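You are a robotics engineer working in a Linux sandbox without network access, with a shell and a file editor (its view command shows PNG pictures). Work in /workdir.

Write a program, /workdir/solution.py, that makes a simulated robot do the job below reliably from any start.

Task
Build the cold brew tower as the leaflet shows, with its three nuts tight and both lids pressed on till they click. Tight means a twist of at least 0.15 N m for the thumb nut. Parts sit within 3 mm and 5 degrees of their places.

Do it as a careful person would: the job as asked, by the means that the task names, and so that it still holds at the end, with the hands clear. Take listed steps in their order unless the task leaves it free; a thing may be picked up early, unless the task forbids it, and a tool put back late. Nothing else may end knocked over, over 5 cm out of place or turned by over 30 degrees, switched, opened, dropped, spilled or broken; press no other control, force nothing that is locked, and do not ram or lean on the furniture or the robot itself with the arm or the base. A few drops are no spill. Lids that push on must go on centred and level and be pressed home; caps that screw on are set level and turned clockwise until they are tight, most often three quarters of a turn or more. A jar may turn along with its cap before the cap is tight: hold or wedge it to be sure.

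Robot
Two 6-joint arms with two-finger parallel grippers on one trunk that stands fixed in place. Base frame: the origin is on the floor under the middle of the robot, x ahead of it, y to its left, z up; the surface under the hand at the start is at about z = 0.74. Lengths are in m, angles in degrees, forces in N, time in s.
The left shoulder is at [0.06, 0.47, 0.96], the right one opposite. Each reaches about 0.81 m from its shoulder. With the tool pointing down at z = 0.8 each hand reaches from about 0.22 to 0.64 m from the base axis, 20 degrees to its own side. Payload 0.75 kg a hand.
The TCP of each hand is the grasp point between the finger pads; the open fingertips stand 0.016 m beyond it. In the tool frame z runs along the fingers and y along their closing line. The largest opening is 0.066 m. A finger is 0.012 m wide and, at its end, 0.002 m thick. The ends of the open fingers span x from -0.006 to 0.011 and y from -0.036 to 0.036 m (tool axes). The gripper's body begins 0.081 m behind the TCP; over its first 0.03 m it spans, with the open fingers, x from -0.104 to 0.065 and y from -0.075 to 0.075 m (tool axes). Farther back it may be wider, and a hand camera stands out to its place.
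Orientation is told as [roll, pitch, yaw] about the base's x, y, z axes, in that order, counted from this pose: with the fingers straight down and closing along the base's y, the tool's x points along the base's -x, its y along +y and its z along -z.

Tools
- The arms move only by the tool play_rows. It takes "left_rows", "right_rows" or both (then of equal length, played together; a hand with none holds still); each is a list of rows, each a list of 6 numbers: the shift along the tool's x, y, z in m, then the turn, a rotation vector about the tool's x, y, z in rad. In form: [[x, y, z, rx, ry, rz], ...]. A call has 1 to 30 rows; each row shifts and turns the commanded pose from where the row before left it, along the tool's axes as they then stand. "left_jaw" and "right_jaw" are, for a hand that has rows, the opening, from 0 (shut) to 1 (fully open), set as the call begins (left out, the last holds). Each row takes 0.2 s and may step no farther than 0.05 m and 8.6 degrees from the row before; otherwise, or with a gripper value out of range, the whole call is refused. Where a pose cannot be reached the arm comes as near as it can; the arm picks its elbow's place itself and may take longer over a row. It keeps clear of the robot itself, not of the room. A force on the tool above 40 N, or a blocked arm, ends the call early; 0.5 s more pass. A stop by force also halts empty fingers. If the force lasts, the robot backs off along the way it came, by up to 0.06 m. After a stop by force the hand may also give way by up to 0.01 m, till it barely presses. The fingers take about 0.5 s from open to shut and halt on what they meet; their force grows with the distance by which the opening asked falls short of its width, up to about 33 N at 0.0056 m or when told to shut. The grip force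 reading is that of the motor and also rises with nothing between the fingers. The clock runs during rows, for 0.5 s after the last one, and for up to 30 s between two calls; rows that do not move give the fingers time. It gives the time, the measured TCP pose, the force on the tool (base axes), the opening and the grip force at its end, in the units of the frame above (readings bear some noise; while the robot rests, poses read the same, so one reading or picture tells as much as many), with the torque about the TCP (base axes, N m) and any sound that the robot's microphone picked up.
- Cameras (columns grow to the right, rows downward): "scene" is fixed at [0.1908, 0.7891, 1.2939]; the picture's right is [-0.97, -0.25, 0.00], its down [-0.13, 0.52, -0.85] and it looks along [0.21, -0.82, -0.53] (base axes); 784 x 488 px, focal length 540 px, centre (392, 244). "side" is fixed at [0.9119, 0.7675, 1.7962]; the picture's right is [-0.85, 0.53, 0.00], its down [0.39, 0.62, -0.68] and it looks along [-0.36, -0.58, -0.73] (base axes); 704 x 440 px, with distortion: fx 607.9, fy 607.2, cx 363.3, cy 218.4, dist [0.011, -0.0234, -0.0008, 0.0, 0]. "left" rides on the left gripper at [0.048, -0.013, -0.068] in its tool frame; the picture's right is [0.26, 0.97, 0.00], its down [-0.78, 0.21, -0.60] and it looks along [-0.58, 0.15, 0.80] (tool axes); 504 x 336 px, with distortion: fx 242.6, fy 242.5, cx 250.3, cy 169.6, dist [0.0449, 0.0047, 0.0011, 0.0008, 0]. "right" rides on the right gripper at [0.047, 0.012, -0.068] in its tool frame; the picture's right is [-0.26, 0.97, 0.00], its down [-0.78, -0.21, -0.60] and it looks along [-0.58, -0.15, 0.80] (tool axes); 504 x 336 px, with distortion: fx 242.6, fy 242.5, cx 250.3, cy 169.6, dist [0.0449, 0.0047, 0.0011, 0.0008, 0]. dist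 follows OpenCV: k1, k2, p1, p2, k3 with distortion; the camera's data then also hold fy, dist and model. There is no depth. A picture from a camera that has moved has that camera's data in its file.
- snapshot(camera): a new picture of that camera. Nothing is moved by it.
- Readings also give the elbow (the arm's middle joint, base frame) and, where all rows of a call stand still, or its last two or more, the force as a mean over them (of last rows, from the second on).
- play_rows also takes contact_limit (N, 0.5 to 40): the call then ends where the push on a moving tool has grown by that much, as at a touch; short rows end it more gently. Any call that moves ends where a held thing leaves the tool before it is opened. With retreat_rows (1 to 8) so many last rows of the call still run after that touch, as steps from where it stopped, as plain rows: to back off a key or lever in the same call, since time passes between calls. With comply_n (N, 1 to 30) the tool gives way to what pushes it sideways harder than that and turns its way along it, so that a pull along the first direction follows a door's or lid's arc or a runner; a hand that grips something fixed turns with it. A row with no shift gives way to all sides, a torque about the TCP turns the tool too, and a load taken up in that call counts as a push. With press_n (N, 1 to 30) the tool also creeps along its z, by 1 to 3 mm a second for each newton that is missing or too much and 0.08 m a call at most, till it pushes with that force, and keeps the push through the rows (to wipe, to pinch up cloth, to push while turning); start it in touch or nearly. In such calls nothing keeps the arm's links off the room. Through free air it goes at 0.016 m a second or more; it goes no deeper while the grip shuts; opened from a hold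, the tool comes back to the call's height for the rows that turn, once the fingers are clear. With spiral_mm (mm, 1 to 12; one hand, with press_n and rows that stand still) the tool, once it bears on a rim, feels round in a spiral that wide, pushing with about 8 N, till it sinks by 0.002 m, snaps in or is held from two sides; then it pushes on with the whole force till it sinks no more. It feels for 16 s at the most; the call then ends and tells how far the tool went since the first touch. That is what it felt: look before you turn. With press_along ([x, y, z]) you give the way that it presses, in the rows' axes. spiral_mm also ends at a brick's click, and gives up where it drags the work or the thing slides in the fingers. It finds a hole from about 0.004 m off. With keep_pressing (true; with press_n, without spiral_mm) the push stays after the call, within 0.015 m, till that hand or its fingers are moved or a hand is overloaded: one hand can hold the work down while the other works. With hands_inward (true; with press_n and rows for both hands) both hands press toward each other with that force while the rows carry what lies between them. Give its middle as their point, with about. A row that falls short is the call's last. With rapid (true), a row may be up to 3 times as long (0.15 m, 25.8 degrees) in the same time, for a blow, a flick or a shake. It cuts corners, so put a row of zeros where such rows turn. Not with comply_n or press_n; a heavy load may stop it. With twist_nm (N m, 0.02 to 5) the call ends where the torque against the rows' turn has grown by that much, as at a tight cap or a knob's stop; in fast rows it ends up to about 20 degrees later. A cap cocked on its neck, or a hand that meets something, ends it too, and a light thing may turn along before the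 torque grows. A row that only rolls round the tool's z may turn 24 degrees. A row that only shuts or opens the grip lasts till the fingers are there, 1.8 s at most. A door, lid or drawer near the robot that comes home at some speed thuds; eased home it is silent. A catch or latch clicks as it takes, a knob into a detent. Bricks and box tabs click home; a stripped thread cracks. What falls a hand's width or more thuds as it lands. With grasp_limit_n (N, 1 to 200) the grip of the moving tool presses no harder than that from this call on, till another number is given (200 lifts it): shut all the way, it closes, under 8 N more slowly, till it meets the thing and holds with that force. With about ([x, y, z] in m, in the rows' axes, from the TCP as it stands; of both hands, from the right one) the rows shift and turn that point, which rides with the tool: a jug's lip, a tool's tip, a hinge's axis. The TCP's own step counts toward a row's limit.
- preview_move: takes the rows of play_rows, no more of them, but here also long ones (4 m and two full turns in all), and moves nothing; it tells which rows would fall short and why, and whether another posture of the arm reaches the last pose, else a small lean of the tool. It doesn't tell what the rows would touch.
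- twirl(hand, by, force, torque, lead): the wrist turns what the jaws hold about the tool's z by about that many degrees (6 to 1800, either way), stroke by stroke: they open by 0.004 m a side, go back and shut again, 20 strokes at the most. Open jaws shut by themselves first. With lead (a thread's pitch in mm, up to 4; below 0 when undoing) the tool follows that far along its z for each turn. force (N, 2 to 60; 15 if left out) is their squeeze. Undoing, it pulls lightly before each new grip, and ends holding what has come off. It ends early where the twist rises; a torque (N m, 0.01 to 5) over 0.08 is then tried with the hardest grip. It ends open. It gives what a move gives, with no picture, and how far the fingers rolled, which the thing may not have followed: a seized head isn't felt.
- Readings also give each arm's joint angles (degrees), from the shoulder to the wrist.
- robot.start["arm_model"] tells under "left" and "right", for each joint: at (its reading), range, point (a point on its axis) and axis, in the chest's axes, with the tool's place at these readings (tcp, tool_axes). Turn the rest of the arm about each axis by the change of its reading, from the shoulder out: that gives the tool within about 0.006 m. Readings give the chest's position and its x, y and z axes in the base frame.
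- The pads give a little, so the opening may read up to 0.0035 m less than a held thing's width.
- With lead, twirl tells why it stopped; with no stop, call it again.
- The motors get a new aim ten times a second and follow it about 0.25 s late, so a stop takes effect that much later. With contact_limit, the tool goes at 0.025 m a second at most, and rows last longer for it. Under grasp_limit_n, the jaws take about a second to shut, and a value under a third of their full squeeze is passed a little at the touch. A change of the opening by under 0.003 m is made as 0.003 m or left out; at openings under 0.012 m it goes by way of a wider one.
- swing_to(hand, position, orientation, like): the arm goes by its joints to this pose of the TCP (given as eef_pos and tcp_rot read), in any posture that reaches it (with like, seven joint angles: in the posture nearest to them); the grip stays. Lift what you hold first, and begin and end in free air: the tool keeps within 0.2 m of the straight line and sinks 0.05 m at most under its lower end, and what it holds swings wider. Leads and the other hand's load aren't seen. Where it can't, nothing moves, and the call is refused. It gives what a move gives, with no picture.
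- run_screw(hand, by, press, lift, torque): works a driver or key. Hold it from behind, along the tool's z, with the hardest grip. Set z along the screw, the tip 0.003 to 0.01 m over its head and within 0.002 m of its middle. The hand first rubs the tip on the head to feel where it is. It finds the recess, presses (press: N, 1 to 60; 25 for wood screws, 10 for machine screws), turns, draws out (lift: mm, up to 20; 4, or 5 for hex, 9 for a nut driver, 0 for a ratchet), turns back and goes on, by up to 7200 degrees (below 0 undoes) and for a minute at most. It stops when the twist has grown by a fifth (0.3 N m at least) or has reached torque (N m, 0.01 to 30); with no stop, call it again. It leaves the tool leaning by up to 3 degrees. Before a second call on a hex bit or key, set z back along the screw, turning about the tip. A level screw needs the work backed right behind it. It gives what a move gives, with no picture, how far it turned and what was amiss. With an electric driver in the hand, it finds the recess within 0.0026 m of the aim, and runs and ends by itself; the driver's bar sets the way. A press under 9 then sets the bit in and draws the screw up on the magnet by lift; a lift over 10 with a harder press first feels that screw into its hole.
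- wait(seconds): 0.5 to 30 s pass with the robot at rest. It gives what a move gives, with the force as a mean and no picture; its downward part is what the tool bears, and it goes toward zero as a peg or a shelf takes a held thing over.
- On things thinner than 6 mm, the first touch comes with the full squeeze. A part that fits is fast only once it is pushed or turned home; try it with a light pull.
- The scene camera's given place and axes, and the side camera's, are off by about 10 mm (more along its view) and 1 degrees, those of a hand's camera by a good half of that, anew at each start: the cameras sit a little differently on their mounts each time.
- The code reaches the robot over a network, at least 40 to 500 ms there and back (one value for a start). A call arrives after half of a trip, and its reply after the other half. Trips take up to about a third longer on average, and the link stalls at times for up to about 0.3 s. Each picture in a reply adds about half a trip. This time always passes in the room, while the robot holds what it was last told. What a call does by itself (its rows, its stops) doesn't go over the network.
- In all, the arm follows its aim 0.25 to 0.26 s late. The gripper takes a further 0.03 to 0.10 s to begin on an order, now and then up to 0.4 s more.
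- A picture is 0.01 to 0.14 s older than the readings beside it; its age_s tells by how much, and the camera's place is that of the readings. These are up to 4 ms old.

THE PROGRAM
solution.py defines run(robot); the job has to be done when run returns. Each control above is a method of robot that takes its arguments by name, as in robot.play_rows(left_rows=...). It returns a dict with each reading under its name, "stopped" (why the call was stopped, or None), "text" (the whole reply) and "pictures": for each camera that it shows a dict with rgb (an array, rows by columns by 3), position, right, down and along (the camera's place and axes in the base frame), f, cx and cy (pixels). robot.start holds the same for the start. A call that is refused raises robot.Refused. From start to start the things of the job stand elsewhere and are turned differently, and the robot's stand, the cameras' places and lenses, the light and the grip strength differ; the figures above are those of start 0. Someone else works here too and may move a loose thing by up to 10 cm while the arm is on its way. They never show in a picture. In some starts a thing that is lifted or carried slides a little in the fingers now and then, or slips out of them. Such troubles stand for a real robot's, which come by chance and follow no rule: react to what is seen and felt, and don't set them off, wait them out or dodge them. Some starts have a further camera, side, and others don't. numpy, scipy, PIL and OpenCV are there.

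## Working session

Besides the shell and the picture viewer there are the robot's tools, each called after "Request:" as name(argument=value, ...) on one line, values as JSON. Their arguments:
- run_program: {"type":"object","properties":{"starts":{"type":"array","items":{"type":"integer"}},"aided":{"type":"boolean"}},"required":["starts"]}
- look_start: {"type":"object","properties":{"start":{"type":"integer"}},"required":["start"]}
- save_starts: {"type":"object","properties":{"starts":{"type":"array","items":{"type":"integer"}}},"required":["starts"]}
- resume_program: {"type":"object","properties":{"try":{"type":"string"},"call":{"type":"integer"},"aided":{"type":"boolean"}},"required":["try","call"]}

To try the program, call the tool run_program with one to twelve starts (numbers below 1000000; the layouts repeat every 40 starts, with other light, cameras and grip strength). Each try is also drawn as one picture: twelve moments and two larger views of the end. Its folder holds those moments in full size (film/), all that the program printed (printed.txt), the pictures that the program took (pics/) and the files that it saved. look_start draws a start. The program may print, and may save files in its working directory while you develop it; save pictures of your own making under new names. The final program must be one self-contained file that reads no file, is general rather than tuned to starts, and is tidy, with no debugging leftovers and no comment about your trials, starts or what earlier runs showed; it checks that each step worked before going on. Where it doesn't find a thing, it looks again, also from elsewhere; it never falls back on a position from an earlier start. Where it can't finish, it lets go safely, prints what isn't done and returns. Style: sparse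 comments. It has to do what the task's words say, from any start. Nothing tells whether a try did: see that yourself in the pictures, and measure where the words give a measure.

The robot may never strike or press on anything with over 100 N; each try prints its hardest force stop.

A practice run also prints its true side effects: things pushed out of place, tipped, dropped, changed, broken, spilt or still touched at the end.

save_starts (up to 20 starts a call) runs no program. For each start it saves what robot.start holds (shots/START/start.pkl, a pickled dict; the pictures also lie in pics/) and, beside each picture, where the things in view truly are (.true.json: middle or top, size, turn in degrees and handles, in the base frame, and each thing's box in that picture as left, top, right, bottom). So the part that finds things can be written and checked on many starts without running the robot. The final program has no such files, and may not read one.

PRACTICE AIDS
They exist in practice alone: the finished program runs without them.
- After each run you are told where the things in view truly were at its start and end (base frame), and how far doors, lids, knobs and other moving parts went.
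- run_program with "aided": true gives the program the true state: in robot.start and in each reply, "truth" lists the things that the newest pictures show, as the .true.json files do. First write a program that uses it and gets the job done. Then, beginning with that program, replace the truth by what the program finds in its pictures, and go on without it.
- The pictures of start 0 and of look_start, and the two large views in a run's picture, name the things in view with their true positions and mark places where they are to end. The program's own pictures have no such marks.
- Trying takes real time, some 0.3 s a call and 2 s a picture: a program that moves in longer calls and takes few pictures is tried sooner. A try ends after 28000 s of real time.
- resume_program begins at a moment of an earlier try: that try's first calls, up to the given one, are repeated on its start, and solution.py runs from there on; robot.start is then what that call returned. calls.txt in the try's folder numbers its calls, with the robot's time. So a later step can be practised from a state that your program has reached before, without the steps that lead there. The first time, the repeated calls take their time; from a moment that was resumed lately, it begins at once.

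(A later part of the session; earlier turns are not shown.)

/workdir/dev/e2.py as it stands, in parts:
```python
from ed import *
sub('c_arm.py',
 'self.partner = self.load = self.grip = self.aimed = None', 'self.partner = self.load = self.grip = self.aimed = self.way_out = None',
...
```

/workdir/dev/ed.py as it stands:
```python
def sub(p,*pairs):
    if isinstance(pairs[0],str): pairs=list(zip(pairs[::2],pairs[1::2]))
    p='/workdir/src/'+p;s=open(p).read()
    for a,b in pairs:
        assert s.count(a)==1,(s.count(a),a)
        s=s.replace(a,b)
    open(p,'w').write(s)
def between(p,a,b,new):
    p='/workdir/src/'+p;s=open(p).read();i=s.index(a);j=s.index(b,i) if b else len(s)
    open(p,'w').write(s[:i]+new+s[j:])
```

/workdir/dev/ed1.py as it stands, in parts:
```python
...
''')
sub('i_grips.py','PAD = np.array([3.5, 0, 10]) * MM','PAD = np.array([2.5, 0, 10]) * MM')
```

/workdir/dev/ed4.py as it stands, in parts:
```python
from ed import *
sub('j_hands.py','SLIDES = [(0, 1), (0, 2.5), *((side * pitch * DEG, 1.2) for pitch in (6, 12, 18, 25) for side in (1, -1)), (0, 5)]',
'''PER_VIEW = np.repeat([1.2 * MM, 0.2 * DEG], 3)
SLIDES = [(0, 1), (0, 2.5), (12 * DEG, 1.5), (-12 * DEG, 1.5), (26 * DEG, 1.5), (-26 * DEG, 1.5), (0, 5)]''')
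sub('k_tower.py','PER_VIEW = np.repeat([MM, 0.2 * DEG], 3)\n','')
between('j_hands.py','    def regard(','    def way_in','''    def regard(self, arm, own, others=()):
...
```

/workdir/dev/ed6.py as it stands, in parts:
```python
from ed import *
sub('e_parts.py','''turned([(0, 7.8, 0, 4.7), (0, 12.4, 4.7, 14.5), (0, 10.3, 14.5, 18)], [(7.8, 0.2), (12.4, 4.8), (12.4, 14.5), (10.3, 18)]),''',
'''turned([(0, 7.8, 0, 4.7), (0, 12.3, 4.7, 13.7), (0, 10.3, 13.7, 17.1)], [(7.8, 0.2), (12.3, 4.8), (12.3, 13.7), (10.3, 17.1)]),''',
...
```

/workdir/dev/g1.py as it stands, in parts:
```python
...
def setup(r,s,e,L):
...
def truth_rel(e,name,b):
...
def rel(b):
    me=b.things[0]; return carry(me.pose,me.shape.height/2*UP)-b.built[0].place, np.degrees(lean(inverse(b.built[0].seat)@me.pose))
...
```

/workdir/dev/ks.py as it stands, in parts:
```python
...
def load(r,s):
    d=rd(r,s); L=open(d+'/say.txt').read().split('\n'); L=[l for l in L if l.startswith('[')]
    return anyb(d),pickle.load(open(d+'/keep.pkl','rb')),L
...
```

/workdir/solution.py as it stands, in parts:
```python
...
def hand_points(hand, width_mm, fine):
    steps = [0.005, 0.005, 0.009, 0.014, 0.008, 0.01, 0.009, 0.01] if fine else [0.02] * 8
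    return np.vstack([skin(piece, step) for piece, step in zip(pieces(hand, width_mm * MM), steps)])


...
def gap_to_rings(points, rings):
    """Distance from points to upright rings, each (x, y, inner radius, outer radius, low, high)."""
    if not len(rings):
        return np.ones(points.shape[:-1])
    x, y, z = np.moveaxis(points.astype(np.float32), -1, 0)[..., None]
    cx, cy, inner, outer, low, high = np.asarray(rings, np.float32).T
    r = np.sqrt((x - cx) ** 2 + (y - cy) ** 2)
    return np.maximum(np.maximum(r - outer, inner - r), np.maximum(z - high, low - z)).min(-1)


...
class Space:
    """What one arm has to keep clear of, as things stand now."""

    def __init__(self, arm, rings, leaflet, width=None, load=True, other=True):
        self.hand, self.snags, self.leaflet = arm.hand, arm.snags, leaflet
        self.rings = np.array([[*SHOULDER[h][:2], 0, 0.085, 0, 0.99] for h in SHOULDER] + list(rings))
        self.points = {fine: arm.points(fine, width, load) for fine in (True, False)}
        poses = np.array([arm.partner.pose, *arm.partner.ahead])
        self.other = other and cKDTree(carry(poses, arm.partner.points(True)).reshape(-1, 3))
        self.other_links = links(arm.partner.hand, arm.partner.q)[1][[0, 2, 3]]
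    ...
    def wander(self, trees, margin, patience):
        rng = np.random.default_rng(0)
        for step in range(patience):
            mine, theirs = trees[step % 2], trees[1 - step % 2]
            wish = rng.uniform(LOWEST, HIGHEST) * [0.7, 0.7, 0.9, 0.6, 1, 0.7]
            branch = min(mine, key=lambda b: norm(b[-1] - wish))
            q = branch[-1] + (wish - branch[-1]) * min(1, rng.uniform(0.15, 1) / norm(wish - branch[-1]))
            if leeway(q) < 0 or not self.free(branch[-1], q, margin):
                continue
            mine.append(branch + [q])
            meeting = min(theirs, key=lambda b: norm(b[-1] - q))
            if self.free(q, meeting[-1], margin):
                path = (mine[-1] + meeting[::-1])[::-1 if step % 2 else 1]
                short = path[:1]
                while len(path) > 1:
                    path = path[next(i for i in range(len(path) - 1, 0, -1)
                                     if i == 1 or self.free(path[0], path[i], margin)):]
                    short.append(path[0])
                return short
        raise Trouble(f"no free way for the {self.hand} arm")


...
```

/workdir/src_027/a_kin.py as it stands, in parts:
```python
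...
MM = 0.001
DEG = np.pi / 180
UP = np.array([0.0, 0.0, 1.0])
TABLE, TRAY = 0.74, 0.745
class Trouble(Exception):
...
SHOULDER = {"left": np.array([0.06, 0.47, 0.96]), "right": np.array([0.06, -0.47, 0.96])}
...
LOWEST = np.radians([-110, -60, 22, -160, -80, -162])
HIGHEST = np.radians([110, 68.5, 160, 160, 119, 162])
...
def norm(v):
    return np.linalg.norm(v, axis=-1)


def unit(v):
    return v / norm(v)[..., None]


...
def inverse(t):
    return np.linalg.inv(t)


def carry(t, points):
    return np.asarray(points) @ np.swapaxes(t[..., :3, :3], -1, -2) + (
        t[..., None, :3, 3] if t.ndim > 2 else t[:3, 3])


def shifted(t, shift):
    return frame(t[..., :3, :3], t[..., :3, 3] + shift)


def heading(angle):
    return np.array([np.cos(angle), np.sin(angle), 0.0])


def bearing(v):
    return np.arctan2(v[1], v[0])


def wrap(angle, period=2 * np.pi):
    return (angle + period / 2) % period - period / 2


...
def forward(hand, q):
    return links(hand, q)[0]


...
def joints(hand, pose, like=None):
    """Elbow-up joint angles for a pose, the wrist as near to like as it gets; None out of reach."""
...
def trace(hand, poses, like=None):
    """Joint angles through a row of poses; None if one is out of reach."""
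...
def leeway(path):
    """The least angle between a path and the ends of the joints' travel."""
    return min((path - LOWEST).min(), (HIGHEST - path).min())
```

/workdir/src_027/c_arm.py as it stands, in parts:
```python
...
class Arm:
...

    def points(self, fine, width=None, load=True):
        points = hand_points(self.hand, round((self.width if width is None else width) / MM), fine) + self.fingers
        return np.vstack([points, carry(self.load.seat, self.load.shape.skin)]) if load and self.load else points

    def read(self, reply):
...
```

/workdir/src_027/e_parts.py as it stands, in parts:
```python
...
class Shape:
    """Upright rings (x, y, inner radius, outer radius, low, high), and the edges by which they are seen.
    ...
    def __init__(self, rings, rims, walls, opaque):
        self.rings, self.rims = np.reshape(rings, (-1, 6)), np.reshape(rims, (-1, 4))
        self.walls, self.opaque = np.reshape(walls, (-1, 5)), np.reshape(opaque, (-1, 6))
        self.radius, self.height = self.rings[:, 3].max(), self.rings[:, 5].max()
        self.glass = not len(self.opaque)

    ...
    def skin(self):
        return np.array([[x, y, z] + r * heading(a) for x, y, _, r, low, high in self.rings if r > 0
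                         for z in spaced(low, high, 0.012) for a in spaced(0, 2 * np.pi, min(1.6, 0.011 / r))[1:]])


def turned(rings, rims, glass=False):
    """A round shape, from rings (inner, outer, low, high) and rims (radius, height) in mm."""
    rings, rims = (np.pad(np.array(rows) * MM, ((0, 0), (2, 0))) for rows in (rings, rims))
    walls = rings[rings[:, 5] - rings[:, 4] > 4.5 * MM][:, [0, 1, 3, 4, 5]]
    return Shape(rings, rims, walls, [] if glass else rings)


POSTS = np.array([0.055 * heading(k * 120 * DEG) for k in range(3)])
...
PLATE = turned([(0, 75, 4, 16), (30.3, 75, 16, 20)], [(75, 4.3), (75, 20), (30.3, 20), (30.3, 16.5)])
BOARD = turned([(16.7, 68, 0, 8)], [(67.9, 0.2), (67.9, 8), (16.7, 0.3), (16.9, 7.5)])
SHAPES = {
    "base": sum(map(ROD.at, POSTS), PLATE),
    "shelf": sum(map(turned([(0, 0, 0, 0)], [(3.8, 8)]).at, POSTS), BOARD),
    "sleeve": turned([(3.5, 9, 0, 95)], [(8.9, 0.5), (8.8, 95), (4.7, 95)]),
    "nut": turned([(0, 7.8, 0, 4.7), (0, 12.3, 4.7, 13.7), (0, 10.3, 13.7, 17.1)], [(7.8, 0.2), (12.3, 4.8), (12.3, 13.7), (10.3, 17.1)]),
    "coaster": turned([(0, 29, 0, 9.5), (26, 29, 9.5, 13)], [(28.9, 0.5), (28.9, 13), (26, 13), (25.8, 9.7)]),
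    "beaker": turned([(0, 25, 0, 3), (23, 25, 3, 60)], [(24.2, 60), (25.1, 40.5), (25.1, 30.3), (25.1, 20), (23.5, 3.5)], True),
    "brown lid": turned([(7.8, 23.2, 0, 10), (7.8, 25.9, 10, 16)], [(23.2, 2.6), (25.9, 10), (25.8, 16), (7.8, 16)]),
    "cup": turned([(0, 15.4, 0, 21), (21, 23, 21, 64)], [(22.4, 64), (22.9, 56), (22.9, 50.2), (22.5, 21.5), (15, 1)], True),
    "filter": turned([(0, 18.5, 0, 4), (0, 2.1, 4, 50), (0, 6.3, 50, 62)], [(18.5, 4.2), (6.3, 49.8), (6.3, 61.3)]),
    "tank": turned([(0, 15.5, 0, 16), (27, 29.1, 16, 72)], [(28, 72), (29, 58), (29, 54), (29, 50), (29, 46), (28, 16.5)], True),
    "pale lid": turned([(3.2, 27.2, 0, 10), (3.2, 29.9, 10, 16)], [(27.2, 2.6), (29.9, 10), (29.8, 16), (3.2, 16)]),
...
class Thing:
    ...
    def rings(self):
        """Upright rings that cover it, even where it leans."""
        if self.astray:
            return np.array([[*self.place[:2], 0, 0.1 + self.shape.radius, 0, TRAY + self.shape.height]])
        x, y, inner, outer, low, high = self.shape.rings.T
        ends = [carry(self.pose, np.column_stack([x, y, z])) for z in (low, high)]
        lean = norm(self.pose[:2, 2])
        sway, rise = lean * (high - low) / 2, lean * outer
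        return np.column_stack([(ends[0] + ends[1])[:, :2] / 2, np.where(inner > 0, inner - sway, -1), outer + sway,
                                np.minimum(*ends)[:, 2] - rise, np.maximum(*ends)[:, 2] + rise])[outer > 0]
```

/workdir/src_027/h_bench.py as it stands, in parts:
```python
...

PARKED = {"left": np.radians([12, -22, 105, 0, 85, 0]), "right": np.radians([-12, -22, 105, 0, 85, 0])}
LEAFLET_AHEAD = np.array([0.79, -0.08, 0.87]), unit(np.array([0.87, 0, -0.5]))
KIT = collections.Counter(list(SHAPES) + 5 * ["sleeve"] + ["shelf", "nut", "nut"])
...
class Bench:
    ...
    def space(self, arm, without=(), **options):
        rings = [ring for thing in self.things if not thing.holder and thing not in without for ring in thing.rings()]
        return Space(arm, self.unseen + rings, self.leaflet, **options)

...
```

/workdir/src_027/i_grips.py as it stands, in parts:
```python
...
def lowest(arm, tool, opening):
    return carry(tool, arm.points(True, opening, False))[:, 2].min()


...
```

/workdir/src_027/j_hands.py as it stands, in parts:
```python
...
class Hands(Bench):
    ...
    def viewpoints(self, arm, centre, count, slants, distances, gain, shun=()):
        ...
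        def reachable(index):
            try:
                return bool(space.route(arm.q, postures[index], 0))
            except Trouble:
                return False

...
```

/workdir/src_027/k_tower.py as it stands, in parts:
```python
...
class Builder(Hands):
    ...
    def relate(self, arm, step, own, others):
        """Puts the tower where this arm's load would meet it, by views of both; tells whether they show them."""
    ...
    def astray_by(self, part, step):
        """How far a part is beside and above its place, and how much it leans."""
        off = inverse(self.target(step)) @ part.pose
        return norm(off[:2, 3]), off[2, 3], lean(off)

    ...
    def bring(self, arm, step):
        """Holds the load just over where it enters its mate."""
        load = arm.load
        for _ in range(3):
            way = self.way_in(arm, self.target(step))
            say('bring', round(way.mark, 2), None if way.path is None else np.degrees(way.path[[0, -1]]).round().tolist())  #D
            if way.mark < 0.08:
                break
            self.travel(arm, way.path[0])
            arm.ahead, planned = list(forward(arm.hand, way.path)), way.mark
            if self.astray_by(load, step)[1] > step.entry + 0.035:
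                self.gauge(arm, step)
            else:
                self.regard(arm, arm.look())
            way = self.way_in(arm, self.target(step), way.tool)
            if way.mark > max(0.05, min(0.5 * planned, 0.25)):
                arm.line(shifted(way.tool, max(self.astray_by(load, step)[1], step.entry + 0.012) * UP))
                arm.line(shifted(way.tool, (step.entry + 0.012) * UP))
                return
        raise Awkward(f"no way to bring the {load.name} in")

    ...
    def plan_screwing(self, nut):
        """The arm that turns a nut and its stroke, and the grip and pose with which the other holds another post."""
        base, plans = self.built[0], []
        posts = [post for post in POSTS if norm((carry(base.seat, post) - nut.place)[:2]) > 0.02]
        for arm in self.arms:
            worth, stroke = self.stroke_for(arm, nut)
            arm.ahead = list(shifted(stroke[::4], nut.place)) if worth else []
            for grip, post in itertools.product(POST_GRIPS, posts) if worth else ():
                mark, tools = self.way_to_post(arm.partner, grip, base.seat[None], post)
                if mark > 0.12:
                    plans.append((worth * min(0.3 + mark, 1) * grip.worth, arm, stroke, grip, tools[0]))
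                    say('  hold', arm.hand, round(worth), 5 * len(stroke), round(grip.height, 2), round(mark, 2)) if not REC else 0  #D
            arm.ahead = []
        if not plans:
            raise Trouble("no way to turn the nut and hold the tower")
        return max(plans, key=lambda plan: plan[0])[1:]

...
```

```bash
cd /workdir; cat > src/b_space.py <<'E'


# ---------------------------------------------------------------- clearance

# Cross-sections (z, x from, x to, y from, y to) in mm, in the axes that the right tool has with the joints beyond at zero.
FINGER = [(16, -2, 8.5, 0, 2), (0, -8, 13, 0, 10), (-20, -17, 20, 1, 19), (-40, -25, 27, 2, 25),
          (-55, -30, 29, 3, 28), (-81, -21, 20, 3, 28)]
PALM = [[(-79, -26, 24, -75, 75), (-100, -30, 27, -75, 75), (-109, -30, 20, -75, 75)],
        [(-106, -40, 14, -17, 17), (-126, -40, 14, -17, 17), (-132, -40, 19, -19, 19)],
        [(-68, 55, 59, 4, 24), (-79, 44, 66, 4, 24), (-91, 48, 54, 4, 24)],
        [(-79, 20, 50, 8, 20), (-88, 20, 50, 8, 20)],
        [(-98, -110, -104, -23, 23), (-116, -121, -56, -23, 23), (-123, -123, -56, -23, 23), (-139, -92, -78, -23, 23)],
        [(-113, -70, -38, -16, 16), (-134, -70, -38, -16, 16)]]
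WRIST = [(-131, -36, 13, -16, 16), (-141, -36, 13, -29, 29), (-168, -36, 13, -29, 29), (-213, -13, 13, -29, 29)]
CUFF = [(-186, -19, 19, -25, 25), (-245, -21, 21, -25, 25), (-268, -33, 33, -33, 33)]
BEAM = [(-268, -22, 22, -48, 48), (-325, -22, 22, -48, 48), (-360, -20, 20, -20, 20), (-420, -20, 20, -20, 20),
        (-460, -28, 28, -52, 52), (-525, -28, 28, -52, 52)]
CHAIN = np.tri(4, 6, 2)
LEVER = np.array([0.75, 0.75, 0.55, 0.2, 0.22, 0.12])
PARKED = {"left": np.radians([12, -22, 105, 0, 85, 0]), "right": np.radians([-12, -22, 105, 0, 85, 0])}
FULLY_OPEN, UPPER_RADIUS, ROOMY, FAR = 0.066, 0.05, 0.022, 0.06


def pieces(hand, width):
    half = width / MM / 2
    fingers = [[(z, x0, x1, side * (half + y0), side * (half + y1)) for z, x0, x1, y0, y1 in FINGER] for side in (1, -1)]
    mirror = np.array([1, 1, 1, 1, 1] if hand == "right" else [1, 1, 1, -1, -1])
    return [np.array(piece) * mirror * MM for piece in fingers + PALM]


def spaced(a, b, step):
    return np.linspace(a, b, int(np.ceil(np.max(np.abs(np.subtract(b, a))) / step)) + 1)


def skin(sections, step):
    points = []
    levels = np.vstack([spaced(a, b, step)[1:] for a, b in zip(sections, sections[1:])])
    for i, (z, x0, x1, y0, y1) in enumerate([sections[0], *levels]):
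        x, y = np.meshgrid(spaced(x0, x1, step), spaced(y0, y1, step))
        outside = np.ones(x.shape, bool)
        outside[1:-1, 1:-1] = i in (0, len(levels))
        points.append(np.column_stack([x[outside], y[outside], np.full(outside.sum(), z)]))
    return np.vstack(points)


@functools.cache
def link_points(hand, width_mm, fine):
    """Points on the forearm, its rolling end, the wrist and the hand."""
    links = [skin(np.array(piece) * MM, step * MM if fine else 0.02) for piece, step in ((BEAM, 13), (CUFF, 9), (WRIST, 6))]
    return links + [np.vstack([skin(piece, 0.006 if fine else 0.02) for piece in pieces(hand, width_mm * MM)])]


@functools.cache
def hand_planes(hand, width_mm):
    return [ConvexHull(skin(piece, 1.0)).equations for piece in pieces(hand, width_mm * MM)]


def posed(hand, q, body):
    return [carry(link, points) for link, points in zip(forward(hand, q * CHAIN), body)]


def gap_to_rings(points, rings):
    """Distance from points to upright rings, each (x, y, inner radius, outer radius, low, high)."""
    x, y, z = np.moveaxis(points.astype(np.float32), -1, 0)[..., None]
    cx, cy, inner, outer, low, high = np.asarray(rings, np.float32).reshape(-1, 6).T
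    r = np.sqrt((x - cx) ** 2 + (y - cy) ** 2)
    aside, over = np.maximum(r - outer, inner - r), np.maximum(z - high, low - z)
    return np.where(np.minimum(aside, over) > 0, np.sqrt(aside**2 + over**2), np.maximum(aside, over)).min(-1, initial=1)


def gap_to_segment(points, a, b):
    t = np.clip((points - a) @ (b - a) / ((b - a) @ (b - a)), 0, 1)
    return norm(points - a - t[..., None] * (b - a))


class Space:
    """What one arm has to keep clear of, as things stand now."""

    def __init__(self, arm, rings, leaflet, width=None, load=True, other=True):
        self.hand, self.snags, self.leaflet, partner = arm.hand, arm.snags, leaflet, arm.partner
        self.rings = np.array([[*SHOULDER[h][:2], 0, 0.085, 0, 0.99] for h in SHOULDER] + list(rings))
        self.bodies = {fine: arm.body(fine, width, load) for fine in (True, False)}
        self.other = other and cKDTree(np.vstack(
            [points for q in (partner.q, *partner.ahead) for points in posed(partner.hand, q, partner.body(True))]))
        self.other_upper = links(partner.hand, partner.q)[1][[0, 2]]

    def gap(self, points, reach):
        """The least distance from the points to anything, if it is within reach."""
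        x, y, z = points.T
        centre, normal = self.leaflet
        behind = np.maximum((centre - points) @ normal, np.maximum(z - 1.01, np.abs(y - centre[1]) - 0.24))
        gap = min(reach, z.min() - TABLE + 0.006, behind.min(), np.maximum(x - 0.19, z - 0.84).min(),
                  gap_to_segment(points, *self.other_upper).min() - UPPER_RADIUS)
        low, high = points.min(0), points.max(0)
        beside = norm(self.rings[:, :2] - np.clip(self.rings[:, :2], low[:2], high[:2])) - self.rings[:, 3]
        near = self.rings[np.maximum(beside, low[2] - self.rings[:, 5]) < max(gap, 0)]
        if len(near):
            gap = min(gap, gap_to_rings(points[z < near[:, 5].max() + FAR], near).min())
        if self.other and gap > 0:
            gap = min(gap, self.other.query(points, distance_upper_bound=gap)[0].min())
        return gap

    def clearance(self, q, fine=True):
        body = posed(self.hand, q, self.bodies[fine])
        gap = min(gap_to_segment(body[-1], *links(self.hand, q)[1][[0, 2]]).min() - 0.04, 0.03 if fine else FAR)
        for points in body[::-1]:
            gap = self.gap(points, gap)
        return gap

    def free(self, a, b, margin):
        """Whether the joints can go straight from a to b; margin gives the clearance needed at each posture."""
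        if any(self.clearance(q, False) < margin(q) for q in a + np.outer([0.5, 0.2, 0.8], b - a)):
            return False
        t = 0.0
        while t < 1:
            q = a + t * (b - a)
            gap = self.clearance(q, False) - 0.012
            if gap < margin(q):
                gap = self.clearance(q)
            if gap < margin(q):
                return False
            t += max(gap - margin(q) / 2, 0.008) / max(LEVER @ np.abs(b - a), 1e-6)
        return True

    def exits(self, root):
        """Postures a little up or back from one."""
        pose, back = forward(self.hand, root), -heading(root[0])
        ways = itertools.product((0.05, 0.12, 0.22), (UP, -pose[:3, 2], unit(UP + back), back))
        postures = [joints(self.hand, shifted(pose, length * direction), root) for length, direction in ways]
        return [q for q in postures if q is not None and leeway(q) > 0]

    def route(self, start, goal, thorough=True):
        """Corners of a free path for the joints, both ends included; it may be tight only near tight ends."""
        ends = np.array([start, goal])
        margins = np.array([min(0.8 * gap, gap - MM) for gap in map(self.clearance, ends)])

        @functools.cache
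        def free(a, b, growth):
            return self.free(np.array(a), np.array(b), lambda q: min(ROOMY, *(margins + growth * np.abs(q - ends) @ LEVER)))

        if free(tuple(start), tuple(goal), 0.06):
            return [start, goal]
        outs, ins = ([[tuple(end)]] + [[tuple(end), tuple(q)] for q in self.exits(end)] for end in ends)
        options = sorted(itertools.product(outs, [[], [tuple(PARKED[self.hand])]], ins), key=lambda option: (
            np.abs(np.diff(option[0] + option[1] + option[2][::-1], axis=0)).max(1) + 0.3).sum())
        for growth, (out, via, back) in itertools.product((0.06, 0.0)[:1 + thorough], options):
            middle = out[-1:] + via + back[-1:]
            if all(free(way[0], way[-1], 0.0) for way in (out, back)) and all(map(free, middle, middle[1:], [growth] * 2)):
                return list(np.array(out + via + back[::-1]))
        trees = [[list(np.array(way)) for way in ways if free(way[0], way[-1], 0.0)] or [[end]]
                 for ways, end in zip((outs, ins), ends)]
        return self.wander(trees, lambda q: min(ROOMY, *margins), 900 * thorough)

    def wander(self, trees, margin, patience):
        rng = np.random.default_rng()
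        for step in range(patience):
            mine, theirs = trees[step % 2], trees[1 - step % 2]
            wish = rng.uniform(LOWEST, HIGHEST) * [0.7, 0.7, 0.9, 0.6, 1, 0.7]
            branch = min(mine, key=lambda b: norm(b[-1] - wish))
            q = branch[-1] + (wish - branch[-1]) * min(1, rng.uniform(0.1, 0.8) / norm(wish - branch[-1]))
            if leeway(q) < 0 or not self.free(branch[-1], q, margin):
                continue
            mine.append(branch + [q])
            meeting = min(theirs, key=lambda b: norm(b[-1] - q))
            if self.free(q, meeting[-1], margin):
                path = (mine[-1] + meeting[::-1])[::-1 if step % 2 else 1]
                short = path[:1]
                while len(path) > 1:
                    path = path[next(i for i in range(len(path) - 1, 0, -1)
                                     if i == 1 or self.free(path[0], path[i], margin)):]
                    short.append(path[0])
                return short
        raise Trouble(f"no free way for the {self.hand} arm")
E
cd dev; cat > e.py <<'E'
from ed import *
sub('c_arm.py','''    def points(self, fine, width=None, load=True):
        points = hand_points(self.hand, round((self.width if width is None else width) / MM), fine) + self.fingers
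        return np.vstack([points, carry(self.load.seat, self.load.shape.skin)]) if load and self.load else points
''','''    def body(self, fine, width=None, load=True):
        *arm, hand = link_points(self.hand, round((self.width if width is None else width) / MM), fine)
        held = [carry(self.load.seat, self.load.shape.skin)] if load and self.load else []
        return [*arm, np.vstack([hand + self.fingers, *held])]
''')
sub('h_bench.py','''PARKED = {"left": np.radians([12, -22, 105, 0, 85, 0]), "right": np.radians([-12, -22, 105, 0, 85, 0])}
''','')
sub('i_grips.py','arm.points(True, opening, False))','arm.body(True, opening, False)[-1])')
sub('j_hands.py','return bool(space.route(arm.q, postures[index], 0))','return bool(space.route(postures[index], PARKED[arm.hand], False))')
sub('k_tower.py','arm.ahead, planned = list(forward(arm.hand, way.path)), way.mark','arm.ahead, planned = way.path, way.mark',
'arm.ahead = list(shifted(stroke[::4], nut.place)) if worth else []','arm.ahead = trace(arm.hand, shifted(stroke[::3], nut.place)) if worth else []')
E
python3 e.py; cat fake0.py; time python3 fake3.py 27 63 0 4
```

```text
from lib import *
import os
os.chdir('/tmp')
class Fake:
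    Refused=Exception
    def __init__(s,n):
        s.start=pickle.load(open(f'/workdir/shots/{n}/start.pkl','rb'));s.t=0
        s.q={h:np.radians(np.delete(s.start[h+'_joint angles'],2))*SENSE[h] for h in SHOULDER};s.w={h:.066 for h in SHOULDER}
    def reply(s):
        o={'stopped':None,'time':s.t}
        for h,q in s.q.items():
            q=q+lag(h,q)[0];T=forward(h,q)
            o.update({h+'_joint angles':np.insert(np.degrees(q)*SENSE[h],2,0),h+'_eef_pos':T[:3,3],h+'_tcp_rot':Rotation.from_matrix(T[:3,:3]@DOWN.T).as_euler('xyz',degrees=True),h+'_grip_width':s.w[h],h+'_wrist_force':[0,0,0]})
        return o
    def swing_to(s,hand,position,orientation,like):
        s.q[hand]=joints(hand,from_reading(position,orientation),np.radians(np.delete(like,2))*SENSE[hand]);s.t+=2;return s.reply()
    def play_rows(s,**kw):
        for h in SHOULDER:
            rows=kw.get(h+'_rows')
            if rows is None: continue
            assert 1<=len(rows)<=30
            T=forward(h,s.q[h])
            for r in np.array(rows):
                assert norm(r[:3])<=.05 and norm(r[3:])<=8.6*DEG
                T=twisted(T,r);s.q[h]=joints(h,T,s.q[h]);assert s.q[h] is not None
            s.t+=.2*len(rows)+.6
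        return s.reply()
    def snapshot(s,camera): return {'pictures':s.start['pictures']}
if __name__=='__main__':
    sol.calibrate=lambda a,v,l:l;sol.save=lambda *a:0
    exec(open('/workdir/dev/'+sys.argv[1]).read(),sol.__dict__);sol.SETTLE=False
    sol.run(Fake(int(sys.argv[2])))
[99 13 2] stand [426.97 -20.57 740.43] 52.4 to [335.   -20.   740.43]
[99 13 3] slide [np.float64(1.18), np.float64(1.14)]
[129 76 4] stand [335.   -20.   740.43] 0.0 to [335.   -20.   740.43]
[133 84 7] plan coaster right 0.49 (0.0, 30, array([  32.,   31.,  115.,   30.,   56., -146.]))
[142 96 7] bring 0.48 [[42.0, 29.0, 62.0, 30.0, 89.0, -92.0], [42.0, 45.0, 81.0, 35.0, 60.0, -110.0]]
[145 101 9] viewpoints 89 doubt 0.107 best 0.105
[153 118 10] viewpoints 38 doubt 0.14 best 0.126
[187 183 17] plan beaker left 1.19 (0.0235, 60, array([-48.,  38., 110., -87.,  56., 142.]))
[197 198 18] bring 1.19 [[-46.0, 17.0, 89.0, -62.0, 43.0, 80.0], [-46.0, 39.0, 100.0, -104.0, 38.0, 133.0]]
[199 203 20] viewpoints 122 doubt 0.067 best 0.064
[208 218 21] viewpoints 68 doubt 0.098 best 0.085
[240 263 28] plan brown lid right 0.79 (0.0155, 9, array([ 31.,  20., 127.,  -9.,  40., 146.]))
[250 279 29] bring 0.81 [[60.0, 29.0, 57.0, 1.0, 85.0, -4.0], [60.0, 36.0, 79.0, 1.0, 56.0, -4.0]]
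[252 287 30] viewpoints 63 doubt 0.208 best 0.179
[262 305 33] viewpoints 65 doubt 0.106 best 0.106
[295 363 40] press right 0.93 13
[315 406 42] plan sleeve left 1.21 (0.0, 45, array([ -43.,   55.,   55.,   48.,   73., -102.]))
[324 416 43] bring 1.21 [[-44.0, 30.0, 53.0, -39.0, 73.0, 62.0], [-44.0, 41.0, 79.0, -55.0, 47.0, 93.0]]
[330 427 44] viewpoints 123 doubt 0.138 best 0.13
end 45.623212302
real	0m45.709s
user	0m45.618s
sys	0m0.063s
```

```bash
cd /workdir/dev; cat yw.py sh.py g1.py g4.sh; python3 sh.py 27 65 960 1150; python3 sh.py 27 67 700 900
```

```text
from ks import *
r,s,a,z=sys.argv[1:5]
b,K,L=load(r,s)
for e in K:
    call=int(L[e[0]-1].split()[0][1:])
    if e[1]=='gauge' and int(a)<=call<=int(z) and e[3][0][0]=='shelf':
        V,T,O=entry(b,e);P=T[0].seen_in(V[0]);off=inverse(T[1].seat)@P
        tr=e[5];B=[t for t in tr if t['name']=='tower base'];S=[t for t in tr if 'shelf' in t['name'] and t['centre'][2]>.9]
        holes=(carry(off,POSTS)[:,None,:2]-POSTS[None,:,:2]);holes=holes[range(3),norm(holes).argmin(1)]
        print(call,'est dyaw',round(np.degrees(wrap(bearing(off[:,0]),120*DEG)),1),'base',round(np.degrees(wrap(bearing(T[1].seat[:,0]),120*DEG)),1),'shelf',round(np.degrees(wrap(bearing(P[:,0]),120*DEG)),1),'| true base',B and (B[0]['yaw']-30+60)%120-60,'shelf',S and (S[-1]['yaw']-30+60)%120-60)
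# sh.py RUN START a b : shelf probes against the truth
from lib import *
import re
from kv import rd
d=rd(*sys.argv[1:3]);a,b=int(sys.argv[3]),int(sys.argv[4]);name=sys.argv[5] if len(sys.argv)>5 else 'shelf'
C=pickle.load(open(d+'/calls.pkl','rb'));L=open(d+'/say.txt').read().split('\n')
tr={}
for n,nm,kw,o in C:
    T=o.get('truth') or []
    base=[t for t in T if t['name']=='tower base'];sh=[t for t in T if name in t['name'] and base and norm(np.array(t['centre'][:2])-base[0]['centre'][:2])<(.02 if name=='shelf' else .07)]
    if sh and nm=='snapshot':
        s=max(sh,key=lambda t:t['centre'][2]);B=base[0]
        tr[n]=f"TRUE {((np.array(s['centre'])-B['centre'])*1000).round(1)} dyaw {(s['yaw']-B['yaw']+60)%120-60:.0f} tilt {s['tilt']} base {(np.array(B['centre'][:2])*1000).round()} {B['yaw']} {B['tilt']}"
for l in L:
    m=re.match(r'\[(\d+) \d+ \d+\] (.*)',l)
    if m and a<=int(m[1])<=b and m[2].split()[0] in('off','probed','in?','lower','TROUBLE','bring','plan','CHECK','hangs','set','grip'):
        print(m[1],re.sub(' +',' ',m[2].replace('np.float64','').replace('array',''))[:90],tr.get(int(m[1]),''))
# offline test of relate() on stored gauge entries
from ks import *
import sys
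NAMES={'sleeve':'sleeve','shelf':'shelf','nut':'nut','coaster':'coaster','beaker':'beaker','cup':'cup','filter':'filter','tank':'tank','needle':'needle'}
def setup(r,s,e,L):
    b,K,_=load(r,s); V,T,O=entry(b,e); ld_=T[0]; arm=ld_.holder
    own=[v for v in V if v.arm is arm][0]; others=[v for v in V if v.arm is not arm]
    if others: own.move(others[-1].tools[arm.hand]@inverse(own.tools[arm.hand]))
    arm.reading=joints(arm.hand,own.tools[arm.hand])-arm.offset; arm.load=ld_; arm.partner.load=None
    b.things=T+O; base=[t for t in b.things if t.name=='base'][0]
    n=sum('=====' in l for l in L[:e[0]])-1
    b.built=[base]
    for st in LEAFLET[:n]:
        tg=b.target(st); b.built.append(min((t for t in b.things if t.name==st.name and t not in b.built and not t.holder),key=lambda t:norm(t.place-tg[:3,3])))
    return b,arm,LEAFLET[n],own,others
def truth_rel(e,name,b):
    tr=e[5] or []; base=[t for t in tr if t['name']=='tower base']
    if not base or name not in NAMES: return None
    c=np.array(base[0]['centre'])-.1175*UP
    me=b.things[0]; mid=carry(me.pose,me.shape.height/2*UP)-b.built[0].place
    cand=[(np.array(t['centre'])-c,t['tilt']) for t in tr if NAMES[name] in t['name']]
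    if not cand: return None
    p,tilt=min(cand,key=lambda x:norm(x[0]-mid))
    return p,tilt
def rel(b):
    me=b.things[0]; return carry(me.pose,me.shape.height/2*UP)-b.built[0].place, np.degrees(lean(inverse(b.built[0].seat)@me.pose))
if __name__=='__main__':
    out=[];rng=np.random.default_rng(1)
    sol.keep=lambda *a:0
    for s in sys.argv[1].split(','):
        b,K,L=load('24',s)
        for e in K:
            if e[1]!='gauge' or e[3][0][0] not in sys.argv[2].split(',') and sys.argv[2]!='all': continue
            b,arm,st,own,others=setup('24',s,e,L); tr=truth_rel(e,st.name,b); old=rel(b); res=[];lines=[]
            sol.say=lambda *a:lines.append(' '.join(map(str,a)))
            undo=remember([*b.things,own,*others]);t0=time.time()
            for k in range(2):
                undo()
                if k:
                    d=frame(turn(2,rng.normal()*DEG),rng.normal(size=3)*[1.5*MM,1.5*MM,MM]); m=b.built[0].seat@d@inverse(b.built[0].seat)
                    for t in b.built: t.seat=m@t.seat
                    arm.load.seat=twisted(arm.load.seat,in_hand(arm.load)@rng.normal(size=6)*.7)
                    m=arm.load.pose@frame(None,rng.normal(size=3)*2*MM)@inverse(arm.load.pose)
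                    for v in others: v.move(m)
                ok=b.relate(arm,st,own,others); res.append((ok,*rel(b),arm.load.place-b.target(st)[:3,3]))
            print(s,L[e[0]-1].split()[0],st.name,len(others),[r[0] for r in res],'old',(old[0]-tr[0])*1000 if tr else '','new',(res[0][1]-tr[0])*1000 if tr else '','tilt',tr and tr[1],round(old[1],1),round(res[0][2],1),'rep',(res[0][3]-res[1][3])*1000,round(time.time()-t0,1))
            if len(sys.argv)>3:
                for l in lines[:2]: print('     ',' '.join(l.split()))
(python3 g1.py 53,54,56,57,58,59,62 ${1:-all} > /tmp/g1a.txt &  python3 g1.py 55,60,61 ${1:-all} > /tmp/g1b.txt; wait); cat /tmp/g1a.txt /tmp/g1b.txt > /tmp/g1.txt; python3 - <<'F'
import re,numpy as np,collections
R=collections.defaultdict(list)
for l in open('/tmp/g1.txt'):
    m=re.match(r'(\d+) \[(\d+) (.*?) (\d) \[(\w+), (\w+)\].*tilt (\S+) (\S+) (\S+) rep \[(.*?)\] (\S+)',l)
    rep=np.array(m[10].split(),float); ok=m[5]==m[6]=='True'
    if ok: R[m[3],m[4]].append((np.hypot(*rep[:2]),abs(rep[2]),float(m[11])))
    tt=float(m[7]) if m[7]!='None' and m[3]!='nut' else float(m[9])
    if not ok or abs(tt-float(m[9]))>1.8 or (m[4]=='2' and np.hypot(*rep[:2])>1.5): print(m[1],m[2],m[3],m[4],m[5][0],m[6][0],'tilt',m[7],m[8],m[9],'rep',rep.round(1))
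for k,v in sorted(R.items()):
    v=np.array(v)
    if k[1]=='2': print(k,len(v),np.percentile(v[:,0],[50,80,95]).round(2),np.percentile(v[:,1],[50,80,95]).round(2),v[:,2].mean().round(1))
F
964 off [ 0.96 -1.95 130.5 ] 0.4 1.25 TRUE [  0.  -1. 132.] dyaw 2 tilt 0 base [333. -23.] 21.0 0
971 probed [ 0.39 -0.38 123.66] [ 0.16 -1.38 -0.09] [ 3.9 -9.2 5. ] 
971 in? [ 1.7 -0.09 0.77] 
977 off [ 0.35 -2.19 129.45] 0.7 1.08 TRUE [ -1.  -2. 131.] dyaw 2 tilt 1 base [333. -23.] 21.0 0
984 probed [ 0.37 0.12 124.82] [ 0.73 -1.49 -0.26] [ 3. -5.5 8. ] 
984 in? [ 1.78 -0.26 0.5 ] 
990 off [ 1.65 -2.73 131.77] 0.4 1.1 TRUE [  0.  -2. 133.] dyaw 1 tilt 1 base [333. -23.] 21.0 0
997 probed [ -0.86 0.56 123.91] [ 0.91 0.39 -0.5 ] [ 3.9 -8.3 4.8] 
997 in? [ 0.38 -0.5 0.74] 
1003 off [ 2.2 -1.84 130.89] 0.8 1.07 TRUE [  1.  -1. 132.] dyaw 2 tilt 0 base [333. -23.] 21.0 0
1008 probed [ -0.86 0.1 124.21] [-1.12 -1.56 0.29] [ 1.8 -3.7 8. ] 
1008 in? [2.46 0.28 0.52] 
1014 off [ 1.17 -2.9 131.87] 0.7 0.88 TRUE [  0.  -2. 133.] dyaw 2 tilt 1 base [333. -23.] 21.0 0
1021 probed [ 0.49 0.66 122.96] [ 0.96 0.52 -0.7 ] [ 4.2 -5.4 5.3] 
1021 in? [ 0.53 -0.69 0.48] 
1027 off [ 2.09 -1.52 128.76] 0.1 0.86 TRUE [  1.  -1. 130.] dyaw 2 tilt 0 base [333. -23.] 21.0 0
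1034 probed [ -0.27 0.57 123.89] [ 0.63 0.24 -1.12] [ 2.3 -3.6 10.6] 
1034 in? [ 0.11 -1.12 0.61] 
1040 off [ 1.21 -0.39 129.51] 0.1 0.83 TRUE [  0.   1. 131.] dyaw 2 tilt 0 base [333. -23.] 21.0 0
1047 probed [ -0.75 -0.53 125.92] [ 0.71 -2.4 0.54] [ 1.9 -4.2 8.9] 
1047 in? [2.72 0.53 0.57] 
1053 off [ 1.29 -3.42 130.92] 0.6 0.69 TRUE [  0.  -3. 132.] dyaw 2 tilt 0 base [333. -23.] 21.0 0
1060 probed [ 0.29 1.88 122.88] [ 1.33 0.05 -0.39] [ 3.9 -7.1 4. ] 
1060 in? [ 0.81 -0.38 0.38] 
1066 off [ 2.18 -2.33 131.03] 1.0 0.72 TRUE [  1.  -2. 132.] dyaw 2 tilt 1 base [333. -23.] 21.0 0
1073 probed [ -0.76 0.15 124.51] [ 0.2 1.09 -1.71] [ 4. -7.5 2.9] 
1073 in? [ 0.87 -1.71 0.83] 
1079 off [ -0.74 -1.31 130.77] 0.2 0.63 TRUE [ -2.  -1. 132.] dyaw 2 tilt 0 base [333. -23.] 21.0 0
1083 probed [ 0.17 -1.03 124.36] [ 0.66 -2.52 0.07] [ 1.6 -1.9 11.8] 
1083 in? [2.83 0.07 0.88] 
1089 off [ 1.86 -2.41 130.36] 0.7 0.46 TRUE [  0.  -2. 132.] dyaw 2 tilt 0 base [333. -23.] 21.0 0
1094 probed [ 0.44 0.77 123.62] [ 1.19 0.5 -1.48] [ 2.5 -5.7 3.1] 
1094 in? [ 0.64 -1.48 0.42] 
1100 off [ 2.85 -0.67 130.56] 1.2 0.64 TRUE [  1.   0. 132.] dyaw 2 tilt 1 base [333. -23.] 21.0 0
1104 probed [ -0.7 -0.93 123.82] [-0.93 -1.79 0.87] [ 3. -8.4 5.3] 
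1104 in? [2.6 0.86 0.88] 
1110 off [ 0.37 -3.34 130.57] 0.4 0.54 TRUE [ -1.  -3. 132.] dyaw 2 tilt 0 base [333. -23.] 21.0 0
1117 probed [ 1.48 1.44 120.86] [ 1.29 0.72 -2.27] [ 3.8 -6.6 3. ] 
1122 in? [ 2.78 -2.79 2.28] TRUE [  1.   0. 119.] dyaw 1 tilt 3 base [333. -24.] 21.0 0
1128 off [ 2.62 -2.85 131.12] 1.8 0.96 TRUE [  1.  -1. 132.] dyaw 2 tilt 2 base [333. -24.] 21.0 0
1135 probed [ -0.58 -0.48 124.76] [ 0.4 0.86 -1.7 ] [ 4.7 -7.3 3.1] 
1135 in? [ 0.63 -1.7 0.78] 
1141 off [ 0.45 -1.25 129.58] 0.5 0.88 TRUE [ -1.  -1. 131.] dyaw 1 tilt 0 base [333. -23.] 21.0 0
1147 probed [ -0.15 -0.85 124.22] [-0.4 -1.42 0.28] [ 1.7 -5.2 2.4] 
1147 in? [2.02 0.27 0.69] 
1148 TROUBLE Awkward("the shelf doesn't go in") 
710 off [ -1.27 -2.02 130.26] 1.5 1.24 TRUE [ -1.  -1. 130.] dyaw 0 tilt 1 base [333. -20.] 31.0 0
717 probed [ -0.6 -0.24 120.42] [0.03 0.27 0.2 ] [ 3.9 -7. 3.7] 
717 in? [0.09 0.2 0.57] 
725 off [ 2.05 -2.92 129.39] 0.5 1.24 TRUE [  2.  -2. 131.] dyaw 1 tilt 0 base [333. -20.] 31.0 0
732 probed [ 0.84 0.22 121.82] [ 0.45 0.03 -1.63] [ 4. -7.4 4.3] 
732 in? [ 0.43 -1.63 0.62] 
740 off [ -0.54 -1.58 130.7 ] 0.6 1.24 TRUE [  0.  -1. 132.] dyaw 2 tilt 0 base [333. -20.] 31.0 0
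747 probed [ 0.38 0.19 124.31] [ 0.32 0.89 -0.83] [ 1.7 -2.4 0.5] 
747 in? [ 0.6 -0.83 0.55] 
753 off [ 0.2 -1.58 134.32] 0.6 1.24 TRUE [  0.   0. 134.] dyaw 3 tilt 1 base [333. -20.] 31.0 0
757 probed [ 0.5 0.22 123.75] [0.69 0.69 0.41] [ 4.5 -7.5 4. ] 
757 in? [0.69 0.41 0.88] 
763 off [ -0.41 -0.95 131.02] 0.4 1.24 TRUE [  0.   0. 132.] dyaw 3 tilt 0 base [333. -20.] 31.0 0
766 probed [ -0.43 0.2 123.43] [-0.17 0.5 -0.7 ] [ 4.6 -8.3 4.8] 
766 in? [ 0.35 -0.7 0.78] 
772 off [ 0.17 -1.74 132.83] 0.8 1.24 TRUE [  0.  -1. 133.] dyaw 3 tilt 1 base [333. -20.] 31.0 0
778 probed [ 0.81 -0.43 124.68] [ 2.15 -1.33 1.29] [ 3.5 -6.8 6.6] 
778 in? [2.57 1.29 1.06] 
784 off [ 1.15 -3.09 130.81] 0.5 1.13 TRUE [  1.  -2. 132.] dyaw 2 tilt 0 base [333. -20.] 31.0 0
786 probed [ -0.41 0.54 123.95] [ 0.48 1.33 -0.95] [ 4.3 -7.8 3.8] 
786 in? [ 1.05 -0.95 0.65] 
792 off [ 0.26 -1.32 131.91] 1.1 1.0 TRUE [  0.   0. 133.] dyaw 3 tilt 0 base [333. -20.] 31.0 0
799 probed [ -0.22 -0.94 125.19] [ 0.47 -1.37 0.04] [ 1.2 -2.5 11.2] 
799 in? [1.76 0.04 0.63] 
805 off [ 0.76 -4.62 132.3 ] 0.1 0.9 TRUE [  1.  -4. 133.] dyaw 2 tilt 0 base [333. -20.] 31.0 0
812 probed [ 0.23 0.53 124.16] [ 0.72 0.18 -4.64] [-0.9 -0.6 4.4] 
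817 in? [ 2.24 -5.02 5.05] TRUE [  1.   0. 116.] dyaw 1 tilt 5 base [333. -21.] 31.0 0
824 off [ 2.75 -1.84 136. ] 5.9 0.94 TRUE [  2.   0. 137.] dyaw 2 tilt 6 base [333. -21.] 31.0 0
829 probed [ -1.2 0.63 124.75] [-0.91 0.1 -1.88] [ 5.4 -9.9 3.7] 
829 in? [ 1.05 -1.88 0.53] 
836 off [ -0.2 -1.61 133.13] 2.5 1.23 TRUE [ -1.   0. 133.] dyaw 3 tilt 2 base [333. -21.] 31.0 0
840 probed [ 0.21 -1.45 124.13] [ 0.06 -1.53 0.91] [ 3.2 -7.9 4.6] 
840 in? [1.97 0.9 0.69] 
847 off [ 0.02 -2.01 132.49] 1.4 1.23 TRUE [  0.  -1. 133.] dyaw 3 tilt 0 base [333. -21.] 31.0 0
854 probed [ -0.3 1.05 122.36] [ 0.21 0.78 -1.43] [ 2.3 -5.4 1.2] 
854 in? [ 0.33 -1.43 0.73] 
860 off [ 1.2 -0.64 131.58] 0.4 1.14 TRUE [  1.   1. 133.] dyaw 2 tilt 0 base [333. -21.] 31.0 0
863 probed [ -0.93 -0.5 124.57] [-0.56 -0.42 -0.91] [-2. 4.9 6. ] 
863 in? [ 1.02 -0.91 0.53] 
869 off [ -0.52 -3.02 130.37] 0.7 1.18 TRUE [ -1.  -2. 132.] dyaw 2 tilt 1 base [333. -21.] 31.0 0
872 probed [ 1.19 -0.13 123.39] [ 1.51 0.58 -0.49] [-0.7 2.4 -2.4] 
872 in? [ 1.47 -0.49 0.65] 
878 off [ 1.27 -1.98 132.19] 0.7 1.19 TRUE [  1.  -1. 133.] dyaw 2 tilt 0 base [333. -21.] 31.0 0
885 probed [ -1.55 0.91 125.88] [-0.26 1.31 -6.56] [ 5.3 -9.2 1. ] 
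890 in? [ 2.44 -5.83 0.06] TRUE [  0.   0. 115.] dyaw 1 tilt 0 base [333. -21.] 31.0 0
891 lower 76 [-0.56 -0.09 1.73] [ 0.1 -0.6 1.4] 
892 lower 37 [-0.58 0.04 3.09] [-0.6 -1.2 2.4] 
893 lower -2 [-0.57 -0.32 3.26] [-0.9 -1.1 2.1] 
```

```bash
cd /workdir/dev; cat > e.py <<'E'
from ed import *
sub('e_parts.py','''def turned(rings, rims, glass=False):
    """A round shape, from rings (inner, outer, low, high) and rims (radius, height) in mm."""
    rings, rims = (np.pad(np.array(rows) * MM, ((0, 0), (2, 0))) for rows in (rings, rims))
    walls = rings[rings[:, 5] - rings[:, 4] > 4.5 * MM][:, [0, 1, 3, 4, 5]]
    return Shape(rings, rims, walls, [] if glass else rings)
''','''def turned(rings, rims, opaque=None):
    """A round shape, from rings (inner, outer, low, high) and rims (radius, height) in mm; glass has no opaque rings."""
    rings, rims, opaque = (np.pad(np.reshape(rows, (-1, size)) * MM, ((0, 0), (2, 0)))
                           for rows, size in ((rings, 4), (rims, 2), (rings if opaque is None else opaque, 4)))
    return Shape(rings, rims, rings[rings[:, 5] - rings[:, 4] > 4.5 * MM][:, [0, 1, 3, 4, 5]], opaque)
''','''BOARD = turned([(16.7, 68, 0, 8)], [(67.9, 0.2), (67.9, 8), (16.7, 0.3), (16.9, 7.5)])
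''','''BOARD = turned([(16.7, 68, 0, 8)], [(67.9, 0.2), (67.9, 8), (16.7, 0.3), (16.9, 7.5)],
               [(16.7, 68, 0, 7), (16.7, 48, 7, 8), (62, 68, 7, 8)])
HOLE = turned([], [(3.6, 7)], [(4.4, 7, 7, 8.2)])
''','sum(map(turned([(0, 0, 0, 0)], [(3.8, 8)]).at, POSTS), BOARD)','sum(map(HOLE.at, POSTS), BOARD)',
'''        self.radius, self.height = self.rings[:, 3].max(), self.rings[:, 5].max()
''','''        self.radius, self.height = self.rings[:, [3, 5]].max(0, initial=0)
''', "(23.5, 3.5)], True)","(23.5, 3.5)], [])","(15, 1)], True)","(15, 1)], [])","(28, 16.5)], True)","(28, 16.5)], [])",
"in self.rings if r > 0\n","in self.rings\n","np.maximum(*ends)[:, 2] + rise])[outer > 0]","np.maximum(*ends)[:, 2] + rise])")
E
python3 e.py; cat > y4.py <<'E'
# y4.py variant starts : shelf yaw by relate() against the truth
from g1 import *
var=sys.argv[1]; sol.keep=lambda *a:0; sol.say=lambda *a:0
if var=='A': SHAPES['shelf']=sum(map(turned([],[(3.8,8)]).at,POSTS),turned([(16.7, 68, 0, 8)], [(67.9, 0.2), (67.9, 8), (16.7, 0.3), (16.9, 7.5)]))
if var=='C': SHAPES['shelf']=sum(map(turned([],[(3.6,7),(4.6,8)],[(4.6,7,7,8)]).at,POSTS),BOARD)
if var.startswith('R'): SHAPES['shelf']=sum(map(turned([],[eval(var[1:])],[(4.4,7,7,8.2)]).at,POSTS),BOARD)
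allr=[]
for s in sys.argv[2].split(','):
    b,K,L=load('27',s); R={}
    for e in K:
        if e[1]!='gauge' or e[3][0][0]!='shelf' or len(e[2])<3: continue
        b,arm,st,own,others=setup('27',s,e,L); g=max(i for i in range(e[0]) if '] grip' in L[i])
        if len(R.get(g,[]))>=5 or abs(b.astray_by(arm.load,st)[1]-st.entry-.012)>.008: continue
        for t in b.things: t.shape=SHAPES[t.name]
        for k in range(2): b.relate(arm,st,own,others)
        tr=e[5];B=[t for t in tr if t['name']=='tower base'];S=[t for t in tr if 'shelf' in t['name'] and t['centre'][2]>.96]
        if not B or not S: continue
        off=inverse(b.built[0].seat)@arm.load.pose; d=np.degrees(wrap(bearing(off[:,0]),120*DEG))-((S[-1]['yaw']-B[0]['yaw']+60)%120-60)
        xy=(rel(b)[0]-truth_rel(e,'shelf',b)[0])[:2]*1000
        R.setdefault(g,[]).append([d,*xy]); tilt=round(np.degrees(np.arccos(-arm.pose[2,2])))
        R[g][-1].append(tilt)
    for g,v in R.items(): v=np.array(v); allr.append(v.mean(0)[:3]); print(var,s,L[g].split()[0],'tilt',v[0,3],'yaw',v[:,0].round(1),'xy',v[:,1:3].mean(0).round(1),flush=True)
print(var,'mean',np.mean(allr,0),'rms',np.sqrt(np.mean(np.square(allr),0)))
E
export OMP_NUM_THREADS=1; (python3 y4.py A 63,64,65,67,68,69,70,71,72,73,74 > /tmp/a.txt & python3 y4.py B 63,64,65,67,68,69,70,71,72,73,74 > /tmp/b.txt; wait); paste /tmp/a.txt /tmp/b.txt | column -t -s$'\t'
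```

```text
bash: column: command not found
```

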